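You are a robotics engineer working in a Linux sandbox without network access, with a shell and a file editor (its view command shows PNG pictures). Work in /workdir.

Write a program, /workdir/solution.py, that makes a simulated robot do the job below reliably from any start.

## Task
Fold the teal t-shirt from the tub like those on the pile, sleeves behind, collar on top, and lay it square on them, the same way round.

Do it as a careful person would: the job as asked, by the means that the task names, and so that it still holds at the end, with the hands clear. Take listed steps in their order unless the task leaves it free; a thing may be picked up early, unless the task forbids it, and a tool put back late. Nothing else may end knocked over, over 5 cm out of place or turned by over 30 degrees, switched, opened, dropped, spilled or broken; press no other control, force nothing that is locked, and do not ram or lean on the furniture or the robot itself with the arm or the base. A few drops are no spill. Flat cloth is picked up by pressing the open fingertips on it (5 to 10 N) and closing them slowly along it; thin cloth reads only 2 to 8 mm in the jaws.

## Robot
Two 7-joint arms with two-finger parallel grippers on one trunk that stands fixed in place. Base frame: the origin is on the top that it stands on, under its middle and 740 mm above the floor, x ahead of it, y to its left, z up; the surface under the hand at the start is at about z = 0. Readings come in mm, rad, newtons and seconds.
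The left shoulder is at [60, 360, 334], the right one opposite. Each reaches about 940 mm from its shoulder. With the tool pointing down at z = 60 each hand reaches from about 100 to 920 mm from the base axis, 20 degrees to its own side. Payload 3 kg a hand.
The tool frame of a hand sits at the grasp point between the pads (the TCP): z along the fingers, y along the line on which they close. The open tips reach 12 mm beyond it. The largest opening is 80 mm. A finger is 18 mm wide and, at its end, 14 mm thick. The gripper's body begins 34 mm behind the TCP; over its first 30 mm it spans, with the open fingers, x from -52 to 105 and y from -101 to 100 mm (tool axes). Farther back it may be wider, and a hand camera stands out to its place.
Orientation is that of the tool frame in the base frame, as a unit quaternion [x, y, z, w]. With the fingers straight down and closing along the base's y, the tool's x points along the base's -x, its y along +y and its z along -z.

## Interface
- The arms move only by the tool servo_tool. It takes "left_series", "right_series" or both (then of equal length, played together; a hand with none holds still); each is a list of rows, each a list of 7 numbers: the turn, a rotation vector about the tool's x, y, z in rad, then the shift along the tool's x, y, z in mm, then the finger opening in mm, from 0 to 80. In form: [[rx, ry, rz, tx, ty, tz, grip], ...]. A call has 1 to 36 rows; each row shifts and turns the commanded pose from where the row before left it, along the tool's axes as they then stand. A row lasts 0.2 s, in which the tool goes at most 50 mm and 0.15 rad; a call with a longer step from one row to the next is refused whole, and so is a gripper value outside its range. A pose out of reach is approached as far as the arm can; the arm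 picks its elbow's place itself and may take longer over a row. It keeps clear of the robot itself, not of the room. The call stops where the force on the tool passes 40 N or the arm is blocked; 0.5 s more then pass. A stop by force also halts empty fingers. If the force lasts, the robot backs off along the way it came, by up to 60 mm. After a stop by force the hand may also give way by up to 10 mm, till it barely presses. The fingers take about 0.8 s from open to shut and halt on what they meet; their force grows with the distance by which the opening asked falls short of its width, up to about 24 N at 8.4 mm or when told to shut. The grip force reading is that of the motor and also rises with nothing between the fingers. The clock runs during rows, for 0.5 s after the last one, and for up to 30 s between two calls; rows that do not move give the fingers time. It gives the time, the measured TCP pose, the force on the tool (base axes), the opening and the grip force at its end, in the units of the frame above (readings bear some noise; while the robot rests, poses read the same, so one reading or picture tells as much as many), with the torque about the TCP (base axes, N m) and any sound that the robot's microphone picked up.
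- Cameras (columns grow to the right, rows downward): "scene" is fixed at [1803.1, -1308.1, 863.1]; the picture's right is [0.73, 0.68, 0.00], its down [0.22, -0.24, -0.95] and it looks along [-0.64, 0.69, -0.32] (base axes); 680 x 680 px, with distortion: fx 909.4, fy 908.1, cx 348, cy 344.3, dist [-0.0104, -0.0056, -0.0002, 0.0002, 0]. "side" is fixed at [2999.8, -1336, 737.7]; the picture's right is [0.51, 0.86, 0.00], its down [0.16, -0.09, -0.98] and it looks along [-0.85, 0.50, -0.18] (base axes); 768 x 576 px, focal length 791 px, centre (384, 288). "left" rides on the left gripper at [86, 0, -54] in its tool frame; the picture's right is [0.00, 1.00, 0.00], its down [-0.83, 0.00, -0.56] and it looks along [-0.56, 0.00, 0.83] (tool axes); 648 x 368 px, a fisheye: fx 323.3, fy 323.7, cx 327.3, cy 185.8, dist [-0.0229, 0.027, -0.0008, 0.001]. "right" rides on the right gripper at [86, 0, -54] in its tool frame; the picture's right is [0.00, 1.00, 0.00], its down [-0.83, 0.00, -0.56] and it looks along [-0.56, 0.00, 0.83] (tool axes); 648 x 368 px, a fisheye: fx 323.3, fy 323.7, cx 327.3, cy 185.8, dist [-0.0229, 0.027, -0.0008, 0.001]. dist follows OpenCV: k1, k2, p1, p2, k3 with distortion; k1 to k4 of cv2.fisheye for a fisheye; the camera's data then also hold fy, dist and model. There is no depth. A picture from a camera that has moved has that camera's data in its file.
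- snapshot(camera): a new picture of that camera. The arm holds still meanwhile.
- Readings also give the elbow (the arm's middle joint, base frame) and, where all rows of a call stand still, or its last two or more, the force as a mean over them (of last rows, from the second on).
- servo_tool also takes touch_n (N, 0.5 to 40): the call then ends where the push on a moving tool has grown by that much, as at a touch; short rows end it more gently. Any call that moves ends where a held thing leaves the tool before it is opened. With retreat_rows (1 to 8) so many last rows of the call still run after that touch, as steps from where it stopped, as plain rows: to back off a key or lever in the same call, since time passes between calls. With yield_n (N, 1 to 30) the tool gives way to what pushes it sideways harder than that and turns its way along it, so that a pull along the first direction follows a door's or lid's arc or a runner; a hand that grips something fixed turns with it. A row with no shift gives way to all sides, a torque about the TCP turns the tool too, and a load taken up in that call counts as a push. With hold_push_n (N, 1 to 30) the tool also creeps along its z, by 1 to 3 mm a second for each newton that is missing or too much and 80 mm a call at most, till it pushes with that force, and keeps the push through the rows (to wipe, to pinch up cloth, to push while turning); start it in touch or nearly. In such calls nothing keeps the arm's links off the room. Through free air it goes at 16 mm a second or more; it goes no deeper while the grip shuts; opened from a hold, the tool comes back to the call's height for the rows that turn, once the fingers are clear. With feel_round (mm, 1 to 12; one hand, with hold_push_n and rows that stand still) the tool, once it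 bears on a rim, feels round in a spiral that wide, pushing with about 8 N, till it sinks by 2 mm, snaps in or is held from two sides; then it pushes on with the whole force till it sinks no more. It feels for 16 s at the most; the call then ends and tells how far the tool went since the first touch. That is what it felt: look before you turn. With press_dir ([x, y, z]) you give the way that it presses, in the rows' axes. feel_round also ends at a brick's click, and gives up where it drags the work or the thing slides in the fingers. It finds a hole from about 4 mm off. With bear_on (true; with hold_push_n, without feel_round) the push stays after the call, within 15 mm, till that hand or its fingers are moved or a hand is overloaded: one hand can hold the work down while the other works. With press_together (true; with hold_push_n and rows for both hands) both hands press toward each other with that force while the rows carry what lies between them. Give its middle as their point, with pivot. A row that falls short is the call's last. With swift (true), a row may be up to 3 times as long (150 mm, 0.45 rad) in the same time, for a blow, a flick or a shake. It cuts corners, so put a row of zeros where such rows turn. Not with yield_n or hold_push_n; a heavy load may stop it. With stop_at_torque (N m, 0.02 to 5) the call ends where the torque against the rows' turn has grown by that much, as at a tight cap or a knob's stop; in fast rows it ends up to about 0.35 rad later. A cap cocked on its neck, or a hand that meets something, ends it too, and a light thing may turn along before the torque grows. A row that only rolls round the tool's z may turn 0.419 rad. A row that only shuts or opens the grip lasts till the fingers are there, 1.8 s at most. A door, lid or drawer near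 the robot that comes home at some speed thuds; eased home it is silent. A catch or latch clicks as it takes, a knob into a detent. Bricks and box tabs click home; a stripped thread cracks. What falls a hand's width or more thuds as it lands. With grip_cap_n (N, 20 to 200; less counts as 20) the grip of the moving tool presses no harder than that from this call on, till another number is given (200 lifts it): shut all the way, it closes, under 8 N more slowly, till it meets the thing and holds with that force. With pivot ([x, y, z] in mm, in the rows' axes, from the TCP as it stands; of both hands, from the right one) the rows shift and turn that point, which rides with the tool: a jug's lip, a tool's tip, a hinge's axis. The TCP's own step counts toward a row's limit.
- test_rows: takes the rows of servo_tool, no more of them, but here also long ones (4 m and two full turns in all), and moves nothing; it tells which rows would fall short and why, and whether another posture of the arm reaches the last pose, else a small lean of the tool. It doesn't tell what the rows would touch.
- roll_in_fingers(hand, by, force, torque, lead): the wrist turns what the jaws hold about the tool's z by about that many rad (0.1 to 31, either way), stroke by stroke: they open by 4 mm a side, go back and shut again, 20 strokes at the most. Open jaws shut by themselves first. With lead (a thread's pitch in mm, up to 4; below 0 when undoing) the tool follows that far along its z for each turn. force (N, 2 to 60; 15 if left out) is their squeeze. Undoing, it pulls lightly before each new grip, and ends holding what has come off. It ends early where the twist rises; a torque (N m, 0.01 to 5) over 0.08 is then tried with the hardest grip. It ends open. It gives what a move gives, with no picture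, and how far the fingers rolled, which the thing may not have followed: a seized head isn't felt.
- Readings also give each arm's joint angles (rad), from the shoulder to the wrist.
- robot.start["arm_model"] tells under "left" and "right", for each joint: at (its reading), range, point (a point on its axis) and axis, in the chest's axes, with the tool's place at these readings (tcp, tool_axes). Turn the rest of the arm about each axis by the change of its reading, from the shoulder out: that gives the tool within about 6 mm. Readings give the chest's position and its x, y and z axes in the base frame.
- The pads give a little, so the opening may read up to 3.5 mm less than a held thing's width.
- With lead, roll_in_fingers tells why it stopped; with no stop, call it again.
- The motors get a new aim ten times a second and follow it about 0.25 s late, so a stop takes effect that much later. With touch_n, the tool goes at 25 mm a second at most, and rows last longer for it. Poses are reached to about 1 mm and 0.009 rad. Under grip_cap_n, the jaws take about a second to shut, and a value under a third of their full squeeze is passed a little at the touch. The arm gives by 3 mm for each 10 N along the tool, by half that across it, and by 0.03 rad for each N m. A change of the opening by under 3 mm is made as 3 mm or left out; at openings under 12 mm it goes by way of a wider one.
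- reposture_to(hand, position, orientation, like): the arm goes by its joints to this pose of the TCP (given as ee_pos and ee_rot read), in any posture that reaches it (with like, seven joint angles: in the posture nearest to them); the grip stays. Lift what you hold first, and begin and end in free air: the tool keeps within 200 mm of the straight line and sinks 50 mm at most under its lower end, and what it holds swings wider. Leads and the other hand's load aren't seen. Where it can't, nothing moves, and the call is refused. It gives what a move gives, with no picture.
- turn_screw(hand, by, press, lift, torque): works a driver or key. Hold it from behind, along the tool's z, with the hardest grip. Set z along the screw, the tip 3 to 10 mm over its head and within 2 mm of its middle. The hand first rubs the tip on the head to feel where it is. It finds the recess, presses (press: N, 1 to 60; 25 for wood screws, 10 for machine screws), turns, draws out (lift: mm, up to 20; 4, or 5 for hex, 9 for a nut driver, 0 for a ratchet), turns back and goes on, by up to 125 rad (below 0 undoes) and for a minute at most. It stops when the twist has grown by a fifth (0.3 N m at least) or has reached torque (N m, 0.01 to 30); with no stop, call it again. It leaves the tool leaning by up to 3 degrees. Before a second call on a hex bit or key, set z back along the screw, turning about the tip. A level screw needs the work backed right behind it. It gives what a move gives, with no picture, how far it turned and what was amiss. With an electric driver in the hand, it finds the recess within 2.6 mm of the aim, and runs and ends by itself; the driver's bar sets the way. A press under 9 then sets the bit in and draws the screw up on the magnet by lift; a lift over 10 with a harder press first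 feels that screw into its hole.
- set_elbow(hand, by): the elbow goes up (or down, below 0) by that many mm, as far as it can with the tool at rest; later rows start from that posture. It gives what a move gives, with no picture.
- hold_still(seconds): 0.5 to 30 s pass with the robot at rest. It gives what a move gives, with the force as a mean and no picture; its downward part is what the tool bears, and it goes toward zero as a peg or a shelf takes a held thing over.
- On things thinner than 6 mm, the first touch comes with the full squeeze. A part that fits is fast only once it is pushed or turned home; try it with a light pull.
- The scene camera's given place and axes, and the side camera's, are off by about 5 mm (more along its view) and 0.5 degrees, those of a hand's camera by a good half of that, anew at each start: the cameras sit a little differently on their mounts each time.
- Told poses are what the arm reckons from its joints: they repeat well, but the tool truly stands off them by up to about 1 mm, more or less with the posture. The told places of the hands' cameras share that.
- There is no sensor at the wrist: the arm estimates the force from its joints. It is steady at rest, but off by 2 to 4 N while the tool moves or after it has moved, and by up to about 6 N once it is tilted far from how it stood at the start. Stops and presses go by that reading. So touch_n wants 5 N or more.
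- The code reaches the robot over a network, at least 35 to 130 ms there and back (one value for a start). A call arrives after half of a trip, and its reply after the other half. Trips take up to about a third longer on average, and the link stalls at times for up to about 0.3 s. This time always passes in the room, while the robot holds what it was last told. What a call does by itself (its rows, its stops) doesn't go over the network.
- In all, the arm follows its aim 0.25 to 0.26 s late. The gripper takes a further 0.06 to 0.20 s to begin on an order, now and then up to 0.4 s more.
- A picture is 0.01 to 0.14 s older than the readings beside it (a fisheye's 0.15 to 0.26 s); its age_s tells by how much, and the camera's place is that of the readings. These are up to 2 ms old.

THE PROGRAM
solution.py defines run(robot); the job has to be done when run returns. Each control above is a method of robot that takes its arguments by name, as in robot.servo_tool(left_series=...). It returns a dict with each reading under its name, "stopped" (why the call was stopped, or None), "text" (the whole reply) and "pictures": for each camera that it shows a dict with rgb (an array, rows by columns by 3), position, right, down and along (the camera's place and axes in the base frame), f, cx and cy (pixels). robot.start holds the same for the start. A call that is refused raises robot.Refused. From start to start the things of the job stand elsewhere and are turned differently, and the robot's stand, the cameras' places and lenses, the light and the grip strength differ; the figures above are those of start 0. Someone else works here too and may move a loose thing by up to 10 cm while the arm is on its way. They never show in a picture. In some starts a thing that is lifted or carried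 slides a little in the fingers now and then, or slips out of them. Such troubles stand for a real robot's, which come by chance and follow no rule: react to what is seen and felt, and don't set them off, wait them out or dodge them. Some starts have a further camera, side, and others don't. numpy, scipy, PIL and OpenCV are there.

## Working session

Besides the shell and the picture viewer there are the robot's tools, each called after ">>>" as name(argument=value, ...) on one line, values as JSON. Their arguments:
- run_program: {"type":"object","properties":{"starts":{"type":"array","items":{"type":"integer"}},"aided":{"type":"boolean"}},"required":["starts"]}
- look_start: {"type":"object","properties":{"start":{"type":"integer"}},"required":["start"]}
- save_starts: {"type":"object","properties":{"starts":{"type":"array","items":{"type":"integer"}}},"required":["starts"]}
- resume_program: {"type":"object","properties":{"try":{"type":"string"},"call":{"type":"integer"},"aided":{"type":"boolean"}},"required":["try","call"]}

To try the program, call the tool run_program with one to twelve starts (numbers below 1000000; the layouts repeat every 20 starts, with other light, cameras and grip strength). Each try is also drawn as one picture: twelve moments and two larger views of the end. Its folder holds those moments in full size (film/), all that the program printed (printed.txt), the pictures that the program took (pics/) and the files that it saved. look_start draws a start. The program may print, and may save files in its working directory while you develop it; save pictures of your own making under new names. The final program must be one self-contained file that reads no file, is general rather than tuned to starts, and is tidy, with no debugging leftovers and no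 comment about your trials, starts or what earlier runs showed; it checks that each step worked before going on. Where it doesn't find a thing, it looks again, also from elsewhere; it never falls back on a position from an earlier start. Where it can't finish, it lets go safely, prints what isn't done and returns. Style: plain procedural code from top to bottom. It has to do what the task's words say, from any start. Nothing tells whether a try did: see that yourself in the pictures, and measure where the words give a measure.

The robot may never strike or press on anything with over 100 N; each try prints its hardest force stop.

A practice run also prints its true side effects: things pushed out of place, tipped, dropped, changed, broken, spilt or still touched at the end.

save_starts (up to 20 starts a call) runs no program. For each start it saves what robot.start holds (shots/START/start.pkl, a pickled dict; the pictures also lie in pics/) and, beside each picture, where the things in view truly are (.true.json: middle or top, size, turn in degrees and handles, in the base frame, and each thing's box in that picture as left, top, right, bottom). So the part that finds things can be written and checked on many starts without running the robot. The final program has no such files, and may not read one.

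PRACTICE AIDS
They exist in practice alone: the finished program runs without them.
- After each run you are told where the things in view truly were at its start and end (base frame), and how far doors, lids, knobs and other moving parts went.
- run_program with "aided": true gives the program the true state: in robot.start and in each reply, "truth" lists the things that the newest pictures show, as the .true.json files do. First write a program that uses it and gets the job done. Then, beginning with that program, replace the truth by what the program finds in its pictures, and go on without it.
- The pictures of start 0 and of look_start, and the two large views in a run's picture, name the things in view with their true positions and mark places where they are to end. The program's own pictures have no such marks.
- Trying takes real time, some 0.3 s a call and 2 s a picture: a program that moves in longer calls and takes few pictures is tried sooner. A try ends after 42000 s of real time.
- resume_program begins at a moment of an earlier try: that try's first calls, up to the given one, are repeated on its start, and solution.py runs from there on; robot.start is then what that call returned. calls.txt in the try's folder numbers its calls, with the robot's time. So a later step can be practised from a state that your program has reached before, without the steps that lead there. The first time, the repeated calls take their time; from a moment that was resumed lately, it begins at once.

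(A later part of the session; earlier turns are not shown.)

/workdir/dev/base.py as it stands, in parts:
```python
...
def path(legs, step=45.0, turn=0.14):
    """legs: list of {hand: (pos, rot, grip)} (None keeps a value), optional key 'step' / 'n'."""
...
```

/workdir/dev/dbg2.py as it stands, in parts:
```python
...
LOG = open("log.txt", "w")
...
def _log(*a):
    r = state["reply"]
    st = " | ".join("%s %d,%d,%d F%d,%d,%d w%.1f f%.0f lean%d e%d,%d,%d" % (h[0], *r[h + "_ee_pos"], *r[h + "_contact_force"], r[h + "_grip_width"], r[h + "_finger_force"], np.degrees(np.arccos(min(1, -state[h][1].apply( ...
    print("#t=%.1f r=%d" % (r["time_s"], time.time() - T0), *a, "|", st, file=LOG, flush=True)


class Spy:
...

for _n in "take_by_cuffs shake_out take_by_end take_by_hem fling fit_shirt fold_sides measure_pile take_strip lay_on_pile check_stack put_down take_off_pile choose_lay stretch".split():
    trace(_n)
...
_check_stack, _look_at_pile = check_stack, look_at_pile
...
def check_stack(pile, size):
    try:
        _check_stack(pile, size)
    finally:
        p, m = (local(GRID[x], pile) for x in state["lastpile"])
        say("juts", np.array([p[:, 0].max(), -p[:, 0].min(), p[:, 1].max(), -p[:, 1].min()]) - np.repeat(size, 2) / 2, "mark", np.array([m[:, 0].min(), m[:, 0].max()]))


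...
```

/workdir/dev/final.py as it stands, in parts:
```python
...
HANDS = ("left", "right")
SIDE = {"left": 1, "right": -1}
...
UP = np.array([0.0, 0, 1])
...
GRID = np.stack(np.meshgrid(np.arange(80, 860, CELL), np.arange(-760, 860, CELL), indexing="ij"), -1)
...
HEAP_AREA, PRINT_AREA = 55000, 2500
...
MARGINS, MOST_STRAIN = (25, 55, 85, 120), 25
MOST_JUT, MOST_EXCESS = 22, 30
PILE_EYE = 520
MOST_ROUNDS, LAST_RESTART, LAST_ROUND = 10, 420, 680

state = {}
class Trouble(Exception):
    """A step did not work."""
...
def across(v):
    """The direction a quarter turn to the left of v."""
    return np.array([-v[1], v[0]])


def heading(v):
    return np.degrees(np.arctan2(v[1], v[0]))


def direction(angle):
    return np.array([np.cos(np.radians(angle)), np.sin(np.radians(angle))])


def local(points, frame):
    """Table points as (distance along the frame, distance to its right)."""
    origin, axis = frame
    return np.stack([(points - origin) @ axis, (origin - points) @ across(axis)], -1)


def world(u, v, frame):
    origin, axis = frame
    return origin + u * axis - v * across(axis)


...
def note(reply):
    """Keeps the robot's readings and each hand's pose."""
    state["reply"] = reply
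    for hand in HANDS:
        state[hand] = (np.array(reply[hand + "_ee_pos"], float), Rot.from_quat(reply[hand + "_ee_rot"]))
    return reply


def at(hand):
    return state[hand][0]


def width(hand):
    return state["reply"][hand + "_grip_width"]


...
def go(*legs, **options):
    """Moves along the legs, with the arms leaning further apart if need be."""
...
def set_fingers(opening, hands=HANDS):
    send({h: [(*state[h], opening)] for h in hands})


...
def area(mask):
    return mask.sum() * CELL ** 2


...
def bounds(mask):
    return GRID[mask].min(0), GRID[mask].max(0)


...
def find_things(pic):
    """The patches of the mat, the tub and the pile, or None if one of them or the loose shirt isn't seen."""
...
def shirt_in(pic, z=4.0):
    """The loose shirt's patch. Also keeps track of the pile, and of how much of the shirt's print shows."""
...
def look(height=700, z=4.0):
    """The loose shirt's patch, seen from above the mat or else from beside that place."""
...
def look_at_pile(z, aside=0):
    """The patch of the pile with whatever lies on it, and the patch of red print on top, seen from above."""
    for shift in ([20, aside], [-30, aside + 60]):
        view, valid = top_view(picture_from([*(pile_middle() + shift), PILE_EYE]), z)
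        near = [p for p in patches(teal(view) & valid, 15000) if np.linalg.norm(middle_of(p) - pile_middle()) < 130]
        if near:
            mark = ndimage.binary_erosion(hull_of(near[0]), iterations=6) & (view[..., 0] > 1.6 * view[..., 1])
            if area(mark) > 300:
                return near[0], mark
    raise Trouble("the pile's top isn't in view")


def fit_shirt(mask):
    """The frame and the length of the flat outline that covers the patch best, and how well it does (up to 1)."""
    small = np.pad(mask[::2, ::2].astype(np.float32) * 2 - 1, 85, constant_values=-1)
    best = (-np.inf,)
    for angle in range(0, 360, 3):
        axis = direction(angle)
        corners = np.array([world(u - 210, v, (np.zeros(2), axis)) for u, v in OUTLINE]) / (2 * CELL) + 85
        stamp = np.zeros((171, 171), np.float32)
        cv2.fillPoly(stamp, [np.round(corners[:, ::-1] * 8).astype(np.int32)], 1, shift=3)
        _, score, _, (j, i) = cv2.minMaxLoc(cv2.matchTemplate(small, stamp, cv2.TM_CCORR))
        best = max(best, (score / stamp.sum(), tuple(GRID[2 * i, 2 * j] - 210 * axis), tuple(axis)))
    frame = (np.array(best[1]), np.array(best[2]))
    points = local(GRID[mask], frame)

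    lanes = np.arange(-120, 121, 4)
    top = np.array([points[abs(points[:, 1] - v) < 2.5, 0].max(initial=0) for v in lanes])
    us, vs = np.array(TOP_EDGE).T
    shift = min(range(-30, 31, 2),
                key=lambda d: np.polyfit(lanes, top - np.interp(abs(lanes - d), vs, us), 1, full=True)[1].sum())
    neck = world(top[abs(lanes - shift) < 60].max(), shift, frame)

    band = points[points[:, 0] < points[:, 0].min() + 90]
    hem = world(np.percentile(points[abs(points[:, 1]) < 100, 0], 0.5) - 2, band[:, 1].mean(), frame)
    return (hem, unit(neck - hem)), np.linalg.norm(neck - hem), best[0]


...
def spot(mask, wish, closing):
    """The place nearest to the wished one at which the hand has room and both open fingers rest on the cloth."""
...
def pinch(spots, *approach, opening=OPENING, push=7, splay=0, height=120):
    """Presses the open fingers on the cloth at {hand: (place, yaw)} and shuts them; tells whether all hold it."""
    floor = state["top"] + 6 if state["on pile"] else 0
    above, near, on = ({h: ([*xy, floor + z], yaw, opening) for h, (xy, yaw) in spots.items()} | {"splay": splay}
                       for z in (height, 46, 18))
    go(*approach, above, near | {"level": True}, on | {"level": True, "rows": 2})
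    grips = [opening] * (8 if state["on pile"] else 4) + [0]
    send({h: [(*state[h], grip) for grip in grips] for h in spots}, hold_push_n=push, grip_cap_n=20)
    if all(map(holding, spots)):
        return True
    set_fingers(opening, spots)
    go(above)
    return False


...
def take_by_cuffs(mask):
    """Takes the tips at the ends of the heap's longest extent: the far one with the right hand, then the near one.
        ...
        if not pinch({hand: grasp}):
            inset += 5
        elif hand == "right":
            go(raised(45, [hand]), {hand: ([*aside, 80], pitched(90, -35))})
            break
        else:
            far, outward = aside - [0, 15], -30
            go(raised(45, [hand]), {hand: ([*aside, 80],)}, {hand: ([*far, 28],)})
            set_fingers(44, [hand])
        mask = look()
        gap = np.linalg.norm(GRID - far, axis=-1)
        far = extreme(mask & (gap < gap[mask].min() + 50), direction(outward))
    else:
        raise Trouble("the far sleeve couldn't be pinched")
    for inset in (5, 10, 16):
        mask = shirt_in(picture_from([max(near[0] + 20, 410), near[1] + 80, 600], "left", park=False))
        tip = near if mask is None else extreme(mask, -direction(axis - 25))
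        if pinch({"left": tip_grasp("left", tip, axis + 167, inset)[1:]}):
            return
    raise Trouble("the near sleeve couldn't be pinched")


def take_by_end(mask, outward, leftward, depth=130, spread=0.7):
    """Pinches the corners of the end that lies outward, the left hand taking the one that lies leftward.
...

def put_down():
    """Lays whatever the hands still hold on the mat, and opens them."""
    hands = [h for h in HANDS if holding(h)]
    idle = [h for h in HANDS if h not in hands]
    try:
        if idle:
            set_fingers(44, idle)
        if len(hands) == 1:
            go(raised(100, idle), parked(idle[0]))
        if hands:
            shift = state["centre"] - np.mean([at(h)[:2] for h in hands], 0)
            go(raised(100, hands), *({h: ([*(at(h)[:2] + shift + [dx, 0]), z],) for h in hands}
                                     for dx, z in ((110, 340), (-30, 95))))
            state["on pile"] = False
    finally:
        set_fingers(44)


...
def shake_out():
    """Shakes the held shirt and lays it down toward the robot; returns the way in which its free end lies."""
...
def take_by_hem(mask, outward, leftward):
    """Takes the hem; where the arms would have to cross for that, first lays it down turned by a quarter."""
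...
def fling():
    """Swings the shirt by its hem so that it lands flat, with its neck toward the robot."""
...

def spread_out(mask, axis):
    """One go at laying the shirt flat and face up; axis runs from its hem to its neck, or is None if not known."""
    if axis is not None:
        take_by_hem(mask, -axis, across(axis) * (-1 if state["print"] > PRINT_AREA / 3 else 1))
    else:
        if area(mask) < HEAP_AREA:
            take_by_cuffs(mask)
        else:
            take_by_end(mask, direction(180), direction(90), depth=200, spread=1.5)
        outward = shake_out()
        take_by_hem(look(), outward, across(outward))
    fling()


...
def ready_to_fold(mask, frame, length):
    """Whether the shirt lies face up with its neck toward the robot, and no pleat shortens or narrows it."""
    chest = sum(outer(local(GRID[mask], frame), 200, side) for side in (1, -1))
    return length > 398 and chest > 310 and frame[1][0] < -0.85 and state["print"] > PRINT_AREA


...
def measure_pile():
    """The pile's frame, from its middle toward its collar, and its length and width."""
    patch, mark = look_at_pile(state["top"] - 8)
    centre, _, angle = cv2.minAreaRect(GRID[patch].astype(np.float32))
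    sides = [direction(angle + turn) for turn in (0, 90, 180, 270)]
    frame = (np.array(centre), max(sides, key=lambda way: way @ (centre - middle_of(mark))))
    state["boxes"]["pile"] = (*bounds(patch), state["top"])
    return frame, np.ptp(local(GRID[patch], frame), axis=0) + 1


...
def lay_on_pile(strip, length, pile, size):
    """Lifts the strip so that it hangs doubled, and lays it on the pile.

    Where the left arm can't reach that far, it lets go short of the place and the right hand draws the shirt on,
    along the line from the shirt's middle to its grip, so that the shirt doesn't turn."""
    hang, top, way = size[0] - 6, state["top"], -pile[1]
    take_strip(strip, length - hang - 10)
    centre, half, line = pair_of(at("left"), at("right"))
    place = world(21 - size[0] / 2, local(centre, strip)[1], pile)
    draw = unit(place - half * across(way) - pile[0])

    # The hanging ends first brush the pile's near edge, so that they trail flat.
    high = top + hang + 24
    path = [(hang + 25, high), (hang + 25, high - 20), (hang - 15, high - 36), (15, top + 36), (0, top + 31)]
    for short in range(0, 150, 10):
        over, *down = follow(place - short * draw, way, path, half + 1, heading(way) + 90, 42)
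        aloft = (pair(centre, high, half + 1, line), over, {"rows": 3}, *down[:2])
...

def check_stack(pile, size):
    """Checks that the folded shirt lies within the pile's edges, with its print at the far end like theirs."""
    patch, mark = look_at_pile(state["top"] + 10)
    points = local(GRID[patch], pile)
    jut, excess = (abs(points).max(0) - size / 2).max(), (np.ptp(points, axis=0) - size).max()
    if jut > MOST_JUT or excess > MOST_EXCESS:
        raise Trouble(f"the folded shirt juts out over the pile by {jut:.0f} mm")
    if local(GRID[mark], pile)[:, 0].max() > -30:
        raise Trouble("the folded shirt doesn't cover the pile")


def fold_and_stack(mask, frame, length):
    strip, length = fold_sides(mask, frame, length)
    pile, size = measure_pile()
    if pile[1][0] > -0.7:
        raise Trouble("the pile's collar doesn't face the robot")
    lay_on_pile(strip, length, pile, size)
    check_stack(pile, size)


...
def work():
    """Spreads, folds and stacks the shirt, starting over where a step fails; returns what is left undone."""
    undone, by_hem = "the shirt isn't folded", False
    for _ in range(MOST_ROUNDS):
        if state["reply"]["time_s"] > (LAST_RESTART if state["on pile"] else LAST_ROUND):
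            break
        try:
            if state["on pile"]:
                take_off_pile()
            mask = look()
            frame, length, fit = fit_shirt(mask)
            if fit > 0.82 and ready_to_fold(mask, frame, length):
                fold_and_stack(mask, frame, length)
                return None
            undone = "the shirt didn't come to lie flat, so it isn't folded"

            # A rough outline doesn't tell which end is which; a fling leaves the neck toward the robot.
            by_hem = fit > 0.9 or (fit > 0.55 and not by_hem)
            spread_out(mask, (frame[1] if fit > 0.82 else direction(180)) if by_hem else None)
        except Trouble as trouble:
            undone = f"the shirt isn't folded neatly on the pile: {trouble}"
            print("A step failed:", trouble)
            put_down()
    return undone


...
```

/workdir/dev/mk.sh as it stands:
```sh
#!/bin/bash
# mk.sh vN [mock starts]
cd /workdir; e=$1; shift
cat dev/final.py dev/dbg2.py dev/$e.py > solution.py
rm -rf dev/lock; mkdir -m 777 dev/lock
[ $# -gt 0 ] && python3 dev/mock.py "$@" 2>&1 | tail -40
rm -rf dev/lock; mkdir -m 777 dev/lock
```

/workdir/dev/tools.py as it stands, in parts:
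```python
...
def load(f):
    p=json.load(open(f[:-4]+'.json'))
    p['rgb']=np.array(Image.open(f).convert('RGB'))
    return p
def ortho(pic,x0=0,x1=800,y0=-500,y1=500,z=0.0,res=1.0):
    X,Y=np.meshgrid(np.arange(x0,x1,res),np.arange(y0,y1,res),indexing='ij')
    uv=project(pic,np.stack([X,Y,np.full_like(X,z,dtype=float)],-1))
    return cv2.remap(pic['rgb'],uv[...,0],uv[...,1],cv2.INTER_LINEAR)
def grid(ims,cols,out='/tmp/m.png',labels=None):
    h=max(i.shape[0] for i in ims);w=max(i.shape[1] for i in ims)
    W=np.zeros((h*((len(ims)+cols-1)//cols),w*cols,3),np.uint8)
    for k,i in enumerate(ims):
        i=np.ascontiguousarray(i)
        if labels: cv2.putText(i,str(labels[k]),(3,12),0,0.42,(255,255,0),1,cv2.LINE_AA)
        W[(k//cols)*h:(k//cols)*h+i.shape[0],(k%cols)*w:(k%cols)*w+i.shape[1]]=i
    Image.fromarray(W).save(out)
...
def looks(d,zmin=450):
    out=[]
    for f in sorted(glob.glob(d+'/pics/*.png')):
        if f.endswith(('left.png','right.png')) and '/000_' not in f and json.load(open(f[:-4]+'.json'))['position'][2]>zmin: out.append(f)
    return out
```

```bash
cd /workdir && python3 - <<'E'
s=open('dev/final.py').read()
def rep(a,b):
    global s
    assert s.count(a)==1,(s.count(a),a)
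    s=s.replace(a,b)
rep("MOST_JUT, MOST_EXCESS = 22, 30","MOST_JUT, MOST_EXCESS, MOST_CREASE = 20, 25, 3.5")
rep("MOST_ROUNDS, LAST_RESTART, LAST_ROUND = 10, 420, 680","MOST_ROUNDS, LAST_RESTART, LAST_ROUND = 14, 580, 950")
rep('''    """The patch of the pile with whatever lies on it, and the patch of red print on top, seen from above."""''',
    '''    """The patch of the pile with whatever lies on it, the patch of red print on top, and the view from above."""''')
rep("return near[0], mark\n","return near[0], mark, view\n")
rep('''def fit_shirt(mask):''','''def crease_of(patch, view, pile):
    """How sharply the shading changes across the collar half of the pile's top, in percent for each cell."""
    slope = ndimage.gaussian_filter(np.log(view[..., 1] + view[..., 2] + 10), (5, 1.5), order=(0, 1))
    inside = ndimage.binary_erosion(patch, iterations=8) & (local(GRID, pile)[..., 0] > 15)
    return 100 * np.percentile(abs(slope[inside]), 98) if inside.any() else np.inf


def fit_shirt(mask):''')
rep('''    if all(map(holding, spots)):
        return True
''','''    if all(map(holding, spots)):
        state["pinched"] = True
        return True
''')
rep('''def spread_out(mask, axis):
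    """One go at laying the shirt flat and face up; axis runs from its hem to its neck, or is None if not known."""
    if axis is not None:
        take_by_hem(mask, -axis, across(axis) * (-1 if state["print"] > PRINT_AREA / 3 else 1))
    else:
        if area(mask) < HEAP_AREA:
            take_by_cuffs(mask)
        else:
            take_by_end(mask, direction(180), direction(90), depth=200, spread=1.5)
        outward = shake_out()
        take_by_hem(look(), outward, across(outward))
    fling()
''','''def spread_out(mask, axis, by_hem):
    """One go at laying the shirt flat and face up; axis is thought to run from its hem to its neck."""
    leftward = across(axis) * (-1 if state["print"] > PRINT_AREA / 3 else 1)
    if by_hem:
        take_by_hem(mask, -axis, leftward)
    else:
        if area(mask) < HEAP_AREA:
            take_by_cuffs(mask)
        else:
            take_by_end(mask, axis, leftward if leftward[1] > -0.3 else -leftward, depth=200, spread=1.5)
        outward = shake_out()
        take_by_hem(look(), outward, across(outward))
    fling()


def gather(mask):
    """Lifts the shirt with one hand and sets it down in the middle of the mat, where both can get at it."""
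    if not pinch({"right": (spot(mask, state["centre"] - [0, 60], direction(0)), 90)}):
        raise Trouble("the shirt couldn't be pinched")
    put_down()
''')
rep('''    """The pile's frame, from its middle toward its collar, and its length and width."""
    patch, mark = look_at_pile(state["top"] - 8)''','''    """The pile's frame, from its middle toward its collar, its length and width, and how creased it looks."""
    patch, mark, view = look_at_pile(state["top"] - 8)''')
rep('''    return frame, np.ptp(local(GRID[patch], frame), axis=0) + 1
''','''    return frame, np.ptp(local(GRID[patch], frame), axis=0) + 1, crease_of(patch, view, frame)
''')
rep('''                set_fingers(44, [hand])
                place = world(u, SIDE[hand] * (lane + further), frame)
                with suppress(NoRoom):
''','''                set_fingers(44, [hand])
                place = world(u, SIDE[hand] * (lane + further), frame)
                with suppress(NoRoom):
                    # A press leaves the hand's aim below its reading, so it is first lifted in a move of its own.
                    go({hand: (at(hand) + 32 * UP, state[hand][1])})
''')
rep("place = world(21 - size[0] / 2","place = world(18 - size[0] / 2")
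rep('''def check_stack(pile, size):
    """Checks that the folded shirt lies within the pile's edges, with its print at the far end like theirs."""
    patch, mark = look_at_pile(state["top"] + 10)''','''def check_stack(pile, size, crease):
    """Checks that the folded shirt lies smooth within the pile's edges, with its print at the far end like theirs."""
    patch, mark, view = look_at_pile(state["top"] + 10)''')
rep('''        raise Trouble("the folded shirt doesn't cover the pile")
''','''        raise Trouble("the folded shirt doesn't cover the pile")
    if crease_of(patch, view, pile) > crease + MOST_CREASE:
        raise Trouble("the folded shirt has a pleat")
''')
rep("pile, size = measure_pile()","pile, size, crease = measure_pile()")
rep("    check_stack(pile, size)\n","    check_stack(pile, size, crease)\n")
rep('''    """Spreads, folds and stacks the shirt, starting over where a step fails; returns what is left undone."""
    undone, by_hem = "the shirt isn't folded", False
''','''    """Spreads, folds and stacks the shirt, starting over where a step fails; returns what is left undone.

    stuck counts the rounds in a row that got no hold of the shirt; each time another hold is tried."""
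    undone, by_hem, stuck = "the shirt isn't folded", False, 0
''')
rep('''            if fit > 0.82 and ready_to_fold(mask, frame, length):
''','''            if fit > 0.82 and not stuck and ready_to_fold(mask, frame, length):
''')
rep('''            # A rough outline doesn't tell which end is which; a fling leaves the neck toward the robot.
            by_hem = fit > 0.9 or (fit > 0.55 and not by_hem)
            spread_out(mask, (frame[1] if fit > 0.82 else direction(180)) if by_hem else None)
''','''            by_hem = (fit > 0.9 and not stuck) or (fit > 0.55 and not by_hem)
            if stuck > 1:
                gather(mask)
            else:
                # A rough outline doesn't tell which end is which; a fling leaves the neck toward the robot.
                spread_out(mask, frame[1] if fit > 0.82 else direction(180), by_hem)
''')
rep('''            undone = "the shirt didn't come to lie flat, so it isn't folded"

''','''            undone = "the shirt didn't come to lie flat, so it isn't folded"
''')
rep('''            put_down()
    return undone
''','''            put_down()
        stuck = 0 if state.pop("pinched", False) else stuck + 1
    return undone
''')
open('dev/final.py','w').write(s)
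d=open('dev/dbg2.py').read()
d=d.replace('''def check_stack(pile, size):
    try:
        _check_stack(pile, size)''','''def check_stack(pile, size, crease):
    try:
        _check_stack(pile, size, crease)''').replace('for x in state["lastpile"])','for x in state["lastpile"][:2])').replace('''m[:, 0].max()]))''','''m[:, 0].max()]), "crease", crease_of(state["lastpile"][0], state["lastpile"][2], pile), crease)''').replace('"take_by_cuffs shake_out','"gather take_by_cuffs shake_out')
open('dev/dbg2.py','w').write(d)
E
awk 'length>120' dev/final.py; dev/mk.sh v23 0 3 6 16
python3 - <<'E'
import sys; sys.path.insert(0,'/workdir/dev')
import numpy as np, final as F
from tools import load
d='/workdir/runs/031_start326/pics/'
mat,tub,pile=F.find_things(load(d+'004_right.png'))
print(F.bounds(mat),F.bounds(tub),F.bounds(pile),F.area(pile))
E
```

```text
VARIANT - top 43.7
The shirt is folded and lies on the pile.
0 t=145 cpu=5 ['([410,', '([680,'] ['11', '12'] 
VARIANT - top 45.3
The shirt is folded and lies on the pile.
3 t=135 cpu=4 ['([360,', '([620,'] ['11', '12'] t=8 right q7
VARIANT - top 44.2
The shirt is folded and lies on the pile.
6 t=134 cpu=4 ['([420,', '([670,'] ['11', '12'] 
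VARIANT - top 44.6
The shirt is folded and lies on the pile.
16 t=146 cpu=4 ['([250,', '([530,'] ['11', '12'] t=38 left q7 t=38 left wrist 180 t=38 left wrist 200 t=38 left wrist 210 t=44 ARMS -10 t=44 ARMS -20
(array([ 360., -298.]), array([714., 156.])) (array([374., 202.]), array([710., 468.])) (array([ 424., -546.]), array([ 650., -340.])) 43496.0
```

```bash
cd /workdir && cat > dev/v26.py <<'E'


def setup():
    pass


_take_strip, _width = take_strip, width


def take_strip(*a):
    global width
    once = []

    def thin(hand):
        import inspect
        if hand == "right" and not once and inspect.stack()[1].function == "take_strip":
            once.append(1)
            return 4.0
        return _width(hand)
    width = thin
    try:
        _take_strip(*a)
    finally:
        width = _width


LAST_RESTART, LAST_ROUND = 0, 520


def run(robot):
    spy = Spy(robot)
    a = np.array
    state.update({"robot": spy, "grip": dict.fromkeys(HANDS, 80), "on pile": False, "edge": 714, "centre": a([524., -83]), "top": 41.0, "pile area": 43496.,
                  "boxes": {"tub": (a([374., 174]), a([710., 468]), 72), "pile": (a([424., -546]), a([650., -340]), 41)}})
    note(robot.start)
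    _log("resumed")
    try:
        print(work())
    except Exception:
        traceback.print_exc(file=LOG)
        LOG.flush()
        print("EXC", traceback.format_exc()[-250:])
E
dev/mk.sh v26
```

```text
(no output)
```

>>> resume_program(try="031_start326", call=172)

```text
start 326: the program ran to its end; ended at 472 s after 90 calls; force stops 1, the hardest at 49 N; side effects: none; picture: runs/033_start326/film.png
truly, at the start (base frame, mm): teal t-shirt middle [566.0, 47.0, 31.0], its own corners (two of the hem, then the upper outer ends) [[544.0, 73.0, 8.0], [547.0, 46.0, 1.0], [506.0, -38.0, 1.0], [650.0, 107.0, 2.0]], the middle of its top edge [598.0, 11.0, 2.0], 21% lying open; white washing tub middle [529.0, 312.0, 35.0], turned 90.0 degrees; folded teal t-shirt middle [527.0, -419.0, 31.0], turned 91.0 degrees; folded teal t-shirt middle [528.0, -423.0, 10.0], turned 89.0 degrees; cutlery caddy middle [530.0, 370.0, -145.0], turned 90.0 degrees
truly, at the end (base frame, mm): teal t-shirt middle [541.0, -424.0, 56.0], its own corners (two of the hem, then the upper outer ends) [[443.0, -455.0, 47.0], [442.0, -410.0, 51.0], [479.0, -437.0, 58.0], [516.0, -384.0, 57.0]], the middle of its top edge [438.0, -428.0, 44.0], 25% lying open; folded teal t-shirt middle [527.0, -420.0, 31.0], turned 92.0 degrees; folded teal t-shirt middle [528.0, -423.0, 10.0], turned 89.0 degrees
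A step failed: a move was out of the arms' reach
None
```

```bash
cd /workdir; cp dev/final.py solution.py; grep -E "fit_shirt \(|juts|hold_push|!|>take_|>fling|>shake" runs/033_start326/log.txt | cut -c1-190; tail -2 runs/033_start326/log.txt | cut -c1-200; python3 dev/judge.py 033; python3 - <<'E'
import sys; sys.path.insert(0,'/workdir/dev')
from tools import *
fs=looks('/workdir/runs/033_start326',400)
grid([ortho(load(f),150,800,-600,260,z=(50 if f==fs[-1] else 4),res=2.8) for f in fs[-8:]],4,'/tmp/m.png',[os.path.basename(f) for f in fs[-8:]])
E
```

```text
    <fit_shirt (([555, -313],[-0.2, 0.98]),429,0.977)
    >take_by_hem
    >take_by_end
    !pinch a move was out of the arms' reach
    !take_by_end a move was out of the arms' reach
    !take_by_hem a move was out of the arms' reach
    <fit_shirt (([555, -312],[-0.2, 0.98]),429,0.978)
    >take_by_end
#t=330.4 r=3312 move 5 {'hold_push_n': 7, 'grip_cap_n': 20}  | l 697,63,15 F-1,0,8 w3.6 f21 lean15 e378,318,394 | r 264,-53,14 F0,0,6 w3.6 f20 lean0 e201,-232,599
    >shake_out
    >take_by_hem
    >take_by_end
#t=358.9 r=3808 move 5 {'hold_push_n': 7, 'grip_cap_n': 20}  | l 685,57,15 F0,-1,6 w3.8 f19 lean8 e353,271,449 | r 690,-237,14 F-2,-1,6 w3.2 f39 lean0 e338,-326,502
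    >fling
    <fit_shirt (([724, -123],[-1, 09]),435,0.983)
#t=385.4 r=4172 move 5 {'hold_push_n': 7, 'grip_cap_n': 20}  | l 709,-48,15 F0,-1,6 w3.4 f21 lean0 e360,236,371 | r 342,-6,14 F0,0,6 w3.4 f21 lean0 e68,-117,551
#t=408.9 r=4498 move 5 {'hold_push_n': 7, 'grip_cap_n': 20}  | l 325,-163,14 F0,0,5 w4.0 f19 lean0 e16,68,476 | r 706,-194,15 F0,1,8 w3.6 f21 lean0 e345,-311,486
    >take_strip
#t=435.0 r=4887 move 5 {'hold_push_n': 8, 'grip_cap_n': 20}  | l 516,-64,18 F1,-1,6 w6.1 f21 lean15 e326,269,501 | r 509,-152,18 F0,0,9 w6.5 f21 lean15 e280,-305,569
#t=447.5 r=5360 move 5 {'hold_push_n': 10, 'grip_cap_n': 20}  | l 516,-64,18 F0,-1,6 w6.1 f21 lean15 e326,269,501 | r 509,-156,18 F0,1,7 w7.2 f17 lean16 e281,-310,568
    juts [-2, 6, -4, 2] mark [-99, -73] crease 3.62 2.75
    snap right
    juts [-2, 6, -4, 2] mark [-99, -73] crease 3.62 2.75
033_326 juts [-4  2 -4  2] ex [-3 -2] fill 0.74 rough 3.6 (pile 2.7)
```

View /tmp/m.png

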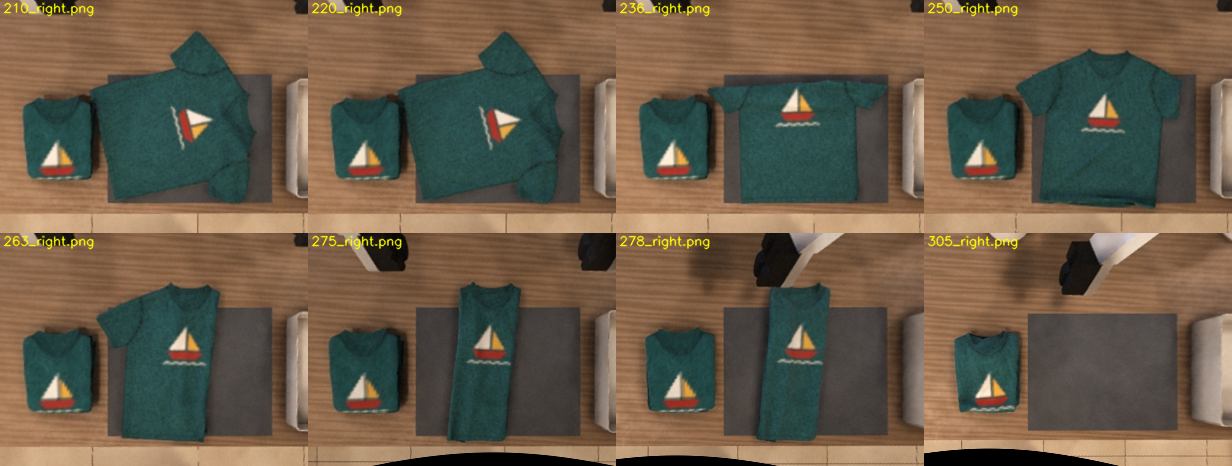

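```bash
cd /workdir && cp dev/final.py solution.py && cp dev/final.py dev/final_034.py && sed -n '/^def work/,$p' solution.py && ls runs | grep -E "start(34[3-9]|35[0-9])$"
```

```text
def work():
    """Spreads, folds and stacks the shirt, starting over where a step fails; returns what is left undone.

    stuck counts the rounds in a row that got no hold of the shirt; each time another hold is tried."""
    undone, by_hem, stuck = "the shirt isn't folded", False, 0
    for _ in range(MOST_ROUNDS):
        if state["reply"]["time_s"] > (LAST_RESTART if state["on pile"] else LAST_ROUND):
            break
        try:
            if state["on pile"]:
                take_off_pile()
            mask = look()
            frame, length, fit = fit_shirt(mask)
            if fit > 0.82 and not stuck and ready_to_fold(mask, frame, length):
                fold_and_stack(mask, frame, length)
                return None
            undone = "the shirt didn't come to lie flat, so it isn't folded"
            by_hem = (fit > 0.9 and not stuck) or (fit > 0.55 and not by_hem)
            if stuck > 1:
                gather(mask)
            else:
                # A rough outline doesn't tell which end is which; a fling leaves the neck toward the robot.
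                spread_out(mask, frame[1] if fit > 0.82 else direction(180), by_hem)
        except Trouble as trouble:
            undone = f"the shirt isn't folded neatly on the pile: {trouble}"
            print("A step failed:", trouble)
            put_down()
        stuck = 0 if state.pop("pinched", False) else stuck + 1
    return undone


def run(robot):
    state.update({"robot": robot, "boxes": {}, "grip": dict.fromkeys(HANDS, 80), "on pile": False})
    note(robot.start)
    try:
        survey()
        undone = work()
    except (Trouble, robot.Refused) as trouble:
        undone = f"the shirt isn't folded neatly on the pile: {trouble}"
    try:
        set_fingers(60)
        go(*untangle(), parked("left") | parked("right"))
    except (Trouble, robot.Refused) as trouble:
        print("The hands couldn't be withdrawn:", trouble)
    print(f"Not done: {undone}" if undone else "The shirt is folded and lies on the pile.")
```

>>> run_program(starts=[343,346,347,348,349,350,351,353,355,356,358,359], aided=false)

```text
start 343: the program ran to its end; ended at 857 s after 441 calls; force stops 1, the hardest at 40 N; side effects: none; picture: runs/034_start343/film.png
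truly, at the start (base frame, mm): teal t-shirt middle [477.0, -22.0, 31.0], its own corners (two of the hem, then the upper outer ends) [[461.0, 8.0, 8.0], [458.0, -19.0, 1.0], [400.0, -92.0, 1.0], [572.0, 19.0, 2.0]], the middle of its top edge [501.0, -63.0, 2.0], 22% lying open; folded teal t-shirt middle [484.0, -475.0, 31.0], turned 91.0 degrees; white washing tub middle [482.0, 256.0, 35.0], turned 89.0 degrees; folded teal t-shirt middle [485.0, -478.0, 10.0], turned 89.0 degrees
truly, at the end (base frame, mm): teal t-shirt middle [531.0, -188.0, 16.0], its own corners (two of the hem, then the upper outer ends) [[434.0, -20.0, 2.0], [626.0, 24.0, 2.0], [520.0, -288.0, 10.0], [421.0, -293.0, 2.0]], the middle of its top edge [587.0, -341.0, 2.0], 43% lying open; folded teal t-shirt middle [484.0, -477.0, 31.0], turned 93.0 degrees; folded teal t-shirt middle [484.0, -482.0, 10.0], turned 90.0 degrees
A step failed: the folded shirt juts out over the pile by 43 mm
A step failed: the shirt slipped out of the fingers
A step failed: a move was out of the arms' reach
A step failed: a move stopped in row 28 (left hand): the force on the tool passed its limit at 40 N (the readings are from after the stop); the commanded pose is now the measured one
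Not done: the shirt didn't come to lie flat, so it isn't folded

start 346: the program ran to its end; ended at 173 s after 95 calls; force stops 0; side effects: none; picture: runs/034_start346/film.png
truly, at the start (base frame, mm): teal t-shirt middle [566.0, 47.0, 31.0], its own corners (two of the hem, then the upper outer ends) [[544.0, 73.0, 8.0], [547.0, 46.0, 1.0], [506.0, -38.0, 1.0], [650.0, 107.0, 2.0]], the middle of its top edge [598.0, 11.0, 2.0], 21% lying open; white washing tub middle [529.0, 312.0, 35.0], turned 90.0 degrees; folded teal t-shirt middle [527.0, -419.0, 31.0], turned 91.0 degrees; folded teal t-shirt middle [528.0, -423.0, 10.0], turned 89.0 degrees; cutlery caddy middle [530.0, 370.0, -145.0], turned 90.0 degrees
truly, at the end (base frame, mm): teal t-shirt middle [531.0, -421.0, 55.0], its own corners (two of the hem, then the upper outer ends) [[436.0, -480.0, 56.0], [434.0, -402.0, 49.0], [479.0, -455.0, 54.0], [493.0, -368.0, 60.0]], the middle of its top edge [423.0, -411.0, 47.0], 27% lying open; folded teal t-shirt middle [527.0, -419.0, 31.0], turned 91.0 degrees; folded teal t-shirt middle [528.0, -423.0, 10.0], turned 89.0 degrees
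The shirt is folded and lies on the pile.

start 347: the program ran to its end; ended at 158 s after 90 calls; force stops 0; side effects: none; picture: runs/034_start347/film.png
truly, at the start (base frame, mm): teal t-shirt middle [498.0, 132.0, 31.0], its own corners (two of the hem, then the upper outer ends) [[491.0, 166.0, 8.0], [481.0, 141.0, 1.0], [405.0, 86.0, 1.0], [601.0, 146.0, 2.0]], the middle of its top edge [510.0, 86.0, 2.0], 21% lying open; white washing tub middle [547.0, 417.0, 35.0], turned 90.0 degrees; folded teal t-shirt middle [534.0, -325.0, 31.0], turned 91.0 degrees; folded teal t-shirt middle [535.0, -328.0, 10.0], turned 89.0 degrees
truly, at the end (base frame, mm): teal t-shirt middle [542.0, -322.0, 55.0], its own corners (two of the hem, then the upper outer ends) [[453.0, -349.0, 54.0], [451.0, -301.0, 49.0], [484.0, -355.0, 56.0], [504.0, -265.0, 60.0]], the middle of its top edge [430.0, -324.0, 43.0], 27% lying open; white washing tub middle [547.0, 417.0, 35.0], turned 90.0 degrees; folded teal t-shirt middle [534.0, -325.0, 31.0], turned 91.0 degrees
The shirt is folded and lies on the pile.

start 348: the program ran to its end; ended at 177 s after 101 calls; force stops 0; side effects: none; picture: runs/034_start348/film.png
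truly, at the start (base frame, mm): teal t-shirt middle [500.0, 305.0, 31.0], its own corners (two of the hem, then the upper outer ends) [[498.0, 339.0, 8.0], [484.0, 315.0, 1.0], [402.0, 271.0, 1.0], [604.0, 304.0, 2.0]], the middle of its top edge [506.0, 257.0, 2.0], 21% lying open; white washing tub middle [487.0, 570.0, 35.0], turned 91.0 degrees; folded teal t-shirt middle [484.0, -175.0, 31.0], turned 91.0 degrees; folded teal t-shirt middle [485.0, -178.0, 10.0], turned 89.0 degrees
truly, at the end (base frame, mm): teal t-shirt middle [483.0, -175.0, 56.0], its own corners (two of the hem, then the upper outer ends) [[385.0, -238.0, 47.0], [389.0, -169.0, 55.0], [429.0, -216.0, 66.0], [438.0, -120.0, 69.0]], the middle of its top edge [379.0, -166.0, 51.0], 26% lying open; white washing tub middle [487.0, 570.0, 35.0], turned 91.0 degrees
The shirt is folded and lies on the pile.

start 349: the program ran to its end; ended at 167 s after 90 calls; force stops 0; side effects: none; picture: runs/034_start349/film.png
truly, at the start (base frame, mm): teal t-shirt middle [506.0, 125.0, 31.0], its own corners (two of the hem, then the upper outer ends) [[491.0, 156.0, 8.0], [487.0, 129.0, 1.0], [427.0, 57.0, 1.0], [602.0, 163.0, 2.0]], the middle of its top edge [528.0, 83.0, 2.0], 22% lying open; white washing tub middle [554.0, 403.0, 35.0], turned 89.0 degrees; folded teal t-shirt middle [534.0, -325.0, 31.0], turned 91.0 degrees; folded teal t-shirt middle [535.0, -328.0, 10.0], turned 89.0 degrees
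truly, at the end (base frame, mm): teal t-shirt middle [545.0, -326.0, 55.0], its own corners (two of the hem, then the upper outer ends) [[440.0, -390.0, 48.0], [441.0, -299.0, 48.0], [509.0, -351.0, 46.0], [513.0, -270.0, 58.0]], the middle of its top edge [438.0, -304.0, 50.0], 26% lying open; white washing tub middle [554.0, 403.0, 35.0], turned 89.0 degrees; folded teal t-shirt middle [534.0, -325.0, 31.0], turned 91.0 degrees
The shirt is folded and lies on the pile.

start 350: the program ran to its end; ended at 162 s after 90 calls; force stops 0; side effects: none; picture: runs/034_start350/film.png
truly, at the start (base frame, mm): teal t-shirt middle [512.0, 125.0, 30.0], its own corners (two of the hem, then the upper outer ends) [[507.0, 159.0, 8.0], [496.0, 135.0, 1.0], [417.0, 83.0, 1.0], [616.0, 134.0, 2.0]], the middle of its top edge [522.0, 79.0, 2.0], 22% lying open; white washing tub middle [540.0, 410.0, 35.0], turned 90.0 degrees; folded teal t-shirt middle [534.0, -325.0, 31.0], turned 91.0 degrees; folded teal t-shirt middle [535.0, -328.0, 10.0], turned 89.0 degrees
truly, at the end (base frame, mm): teal t-shirt middle [539.0, -327.0, 56.0], its own corners (two of the hem, then the upper outer ends) [[453.0, -370.0, 52.0], [434.0, -315.0, 50.0], [498.0, -346.0, 57.0], [502.0, -258.0, 63.0]], the middle of its top edge [430.0, -316.0, 51.0], 26% lying open; white washing tub middle [540.0, 410.0, 35.0], turned 90.0 degrees; folded teal t-shirt middle [534.0, -325.0, 31.0], turned 91.0 degrees
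The shirt is folded and lies on the pile.

start 351: the program ran to its end; ended at 159 s after 90 calls; force stops 0; side effects: none; picture: runs/034_start351/film.png
truly, at the start (base frame, mm): teal t-shirt middle [479.0, 24.0, 31.0], its own corners (two of the hem, then the upper outer ends) [[473.0, 58.0, 8.0], [462.0, 33.0, 1.0], [386.0, -21.0, 1.0], [582.0, 36.0, 2.0]], the middle of its top edge [490.0, -22.0, 2.0], 21% lying open; white washing tub middle [431.0, 308.0, 35.0], turned 89.0 degrees; folded teal t-shirt middle [434.0, -425.0, 31.0], turned 91.0 degrees; folded teal t-shirt middle [435.0, -428.0, 10.0], turned 89.0 degrees; cutlery caddy middle [430.0, 370.0, -145.0], turned 90.0 degrees
truly, at the end (base frame, mm): teal t-shirt middle [447.0, -417.0, 58.0], its own corners (two of the hem, then the upper outer ends) [[347.0, -452.0, 61.0], [377.0, -388.0, 60.0], [404.0, -409.0, 73.0], [428.0, -384.0, 66.0]], the middle of its top edge [344.0, -422.0, 46.0], 25% lying open; folded teal t-shirt middle [434.0, -425.0, 31.0], turned 91.0 degrees; folded teal t-shirt middle [435.0, -428.0, 10.0], turned 89.0 degrees; white washing tub middle [431.0, 308.0, 35.0], turned 89.0 degrees
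The shirt is folded and lies on the pile.

start 353: the program ran to its end; ended at 648 s after 368 calls; force stops 0; side effects: none; picture: runs/034_start353/film.png
truly, at the start (base frame, mm): teal t-shirt middle [493.0, 148.0, 31.0], its own corners (two of the hem, then the upper outer ends) [[489.0, 182.0, 8.0], [477.0, 158.0, 1.0], [397.0, 109.0, 1.0], [597.0, 155.0, 2.0]], the middle of its top edge [502.0, 102.0, 2.0], 21% lying open; white washing tub middle [533.0, 410.0, 35.0], turned 90.0 degrees; folded teal t-shirt middle [534.0, -325.0, 31.0], turned 91.0 degrees; folded teal t-shirt middle [535.0, -328.0, 10.0], turned 89.0 degrees
truly, at the end (base frame, mm): teal t-shirt middle [541.0, -22.0, 6.0], its own corners (two of the hem, then the upper outer ends) [[674.0, -155.0, 9.0], [710.0, 131.0, 5.0], [414.0, 119.0, 1.0], [522.0, -212.0, 1.0]], the middle of its top edge [344.0, -51.0, 2.0], 81% lying open; white washing tub middle [533.0, 410.0, 35.0], turned 90.0 degrees; folded teal t-shirt middle [533.0, -326.0, 31.0], turned 92.0 degrees
A step failed: the folded shirt has a pleat
Not done: the shirt didn't come to lie flat, so it isn't folded

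start 355: the program ran to its end; ended at 157 s after 90 calls; force stops 0; side effects: none; picture: runs/034_start355/film.png
truly, at the start (base frame, mm): teal t-shirt middle [554.0, 156.0, 31.0], its own corners (two of the hem, then the upper outer ends) [[549.0, 190.0, 8.0], [538.0, 166.0, 1.0], [459.0, 115.0, 1.0], [658.0, 165.0, 2.0]], the middle of its top edge [564.0, 110.0, 2.0], 22% lying open; folded teal t-shirt middle [534.0, -325.0, 31.0], turned 91.0 degrees; folded teal t-shirt middle [535.0, -328.0, 10.0], turned 89.0 degrees; white washing tub middle [540.0, 410.0, 35.0], turned 90.0 degrees
truly, at the end (base frame, mm): teal t-shirt middle [542.0, -322.0, 55.0], its own corners (two of the hem, then the upper outer ends) [[446.0, -352.0, 47.0], [451.0, -286.0, 58.0], [477.0, -364.0, 59.0], [495.0, -269.0, 60.0]], the middle of its top edge [436.0, -324.0, 43.0], 26% lying open; white washing tub middle [540.0, 410.0, 35.0], turned 90.0 degrees; folded teal t-shirt middle [534.0, -325.0, 31.0], turned 91.0 degrees
The shirt is folded and lies on the pile.

start 356: the program ran to its end; ended at 182 s after 101 calls; force stops 0; side effects: none; picture: runs/034_start356/film.png
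truly, at the start (base frame, mm): teal t-shirt middle [405.0, 307.0, 31.0], its own corners (two of the hem, then the upper outer ends) [[387.0, 336.0, 8.0], [386.0, 309.0, 1.0], [332.0, 233.0, 1.0], [497.0, 353.0, 2.0]], the middle of its top edge [431.0, 267.0, 2.0], 21% lying open; white washing tub middle [390.0, 560.0, 35.0], turned 90.0 degrees; folded teal t-shirt middle [384.0, -175.0, 31.0], turned 91.0 degrees; folded teal t-shirt middle [385.0, -178.0, 10.0], turned 89.0 degrees
truly, at the end (base frame, mm): teal t-shirt middle [388.0, -173.0, 54.0], its own corners (two of the hem, then the upper outer ends) [[289.0, -207.0, 56.0], [284.0, -141.0, 58.0], [339.0, -205.0, 51.0], [344.0, -118.0, 59.0]], the middle of its top edge [280.0, -172.0, 54.0], 26% lying open; white washing tub middle [390.0, 560.0, 35.0], turned 90.0 degrees
The shirt is folded and lies on the pile.

start 358: the program ran to its end; ended at 780 s after 419 calls; force stops 0; side effects: none; picture: runs/034_start358/film.png
truly, at the start (base frame, mm): teal t-shirt middle [483.0, 135.0, 31.0], its own corners (two of the hem, then the upper outer ends) [[481.0, 169.0, 8.0], [468.0, 146.0, 1.0], [385.0, 102.0, 1.0], [587.0, 133.0, 2.0]], the middle of its top edge [488.0, 87.0, 2.0], 21% lying open; white washing tub middle [543.0, 407.0, 35.0], turned 89.0 degrees; folded teal t-shirt middle [534.0, -325.0, 31.0], turned 91.0 degrees; folded teal t-shirt middle [535.0, -328.0, 10.0], turned 89.0 degrees
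truly, at the end (base frame, mm): teal t-shirt middle [584.0, 2.0, 9.0], its own corners (two of the hem, then the upper outer ends) [[404.0, 177.0, 2.0], [385.0, -145.0, 3.0], [717.0, -199.0, 2.0], [664.0, 201.0, 2.0]], the middle of its top edge [600.0, 0.0, 4.0], 68% lying open; white washing tub middle [543.0, 407.0, 35.0], turned 89.0 degrees; folded teal t-shirt middle [534.0, -325.0, 31.0], turned 91.0 degrees
A step failed: the folded shirt juts out over the pile by 21 mm
A step failed: the shirt's end lies bunched
Not done: the shirt didn't come to lie flat, so it isn't folded

start 359: the program ran to its end; ended at 164 s after 90 calls; force stops 0; side effects: none; picture: runs/034_start359/film.png
truly, at the start (base frame, mm): teal t-shirt middle [478.0, 257.0, 31.0], its own corners (two of the hem, then the upper outer ends) [[468.0, 290.0, 8.0], [460.0, 264.0, 1.0], [390.0, 202.0, 1.0], [579.0, 281.0, 2.0]], the middle of its top edge [494.0, 212.0, 2.0], 22% lying open; white washing tub middle [480.0, 569.0, 35.0], turned 91.0 degrees; folded teal t-shirt middle [484.0, -175.0, 31.0], turned 91.0 degrees; folded teal t-shirt middle [485.0, -178.0, 10.0], turned 89.0 degrees; caddy handle middle [370.0, 350.0, -146.0], turned 90.0 degrees
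truly, at the end (base frame, mm): teal t-shirt middle [489.0, -177.0, 56.0], its own corners (two of the hem, then the upper outer ends) [[402.0, -253.0, 46.0], [392.0, -141.0, 49.0], [430.0, -209.0, 49.0], [440.0, -126.0, 70.0]], the middle of its top edge [379.0, -178.0, 43.0], 27% lying open; white washing tub middle [480.0, 569.0, 35.0], turned 91.0 degrees
The shirt is folded and lies on the pile.
```

```bash
cd /workdir; cat > dev/seq.py <<'E'
"""seq.py TRY [first]: every look of a try as a small map, with the program's own fit"""
import sys; sys.path.insert(0,'/workdir/dev')
from tools import *
import final as F
d='/workdir/runs/'+sys.argv[1]; fs=[f for f in looks(d,400) if f.endswith('right.png')][int(sys.argv[2]) if len(sys.argv)>2 else 4:]
s=int(d.split('start')[-1]); T=json.load(open(f'/workdir/shots/{s%20}/pics/000_scene.true.json'))['things']
x,y=[t for t in T if t['name'].startswith('folded')][0]['centre'][:2]
F.state.update({'boxes':{'pile':(np.array([x-108,y-90]),np.array([x+108,y+90]),42)},'top':42,'pile area':43500,'edge':x+182})
ims=[];lab=[]
for f in fs:
    p=load(f); im=ortho(p,x-330,x+230,y-110,y+640,z=4,res=3.6); t=os.path.basename(f)[:3]
    if p['position'][2]>600:
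        m=F.shirt_in(p)
        if m is not None:
            fr,L,fit=F.fit_shirt(m); t+=' f%.2f a%d L%d p%d'%(fit,F.heading(fr[1])%360,L,F.state['print']/100)
    ims.append(im); lab.append(t)
grid(ims,6,'/tmp/m.png',lab)
E
python3 dev/seq.py 034_start353; cp /tmp/m.png /tmp/a.png; python3 dev/seq.py 034_start358; cp /tmp/m.png /tmp/b.png; python3 dev/seq.py 034_start343; cp /tmp/m.png /tmp/c.png
```

```text
(no output)
```

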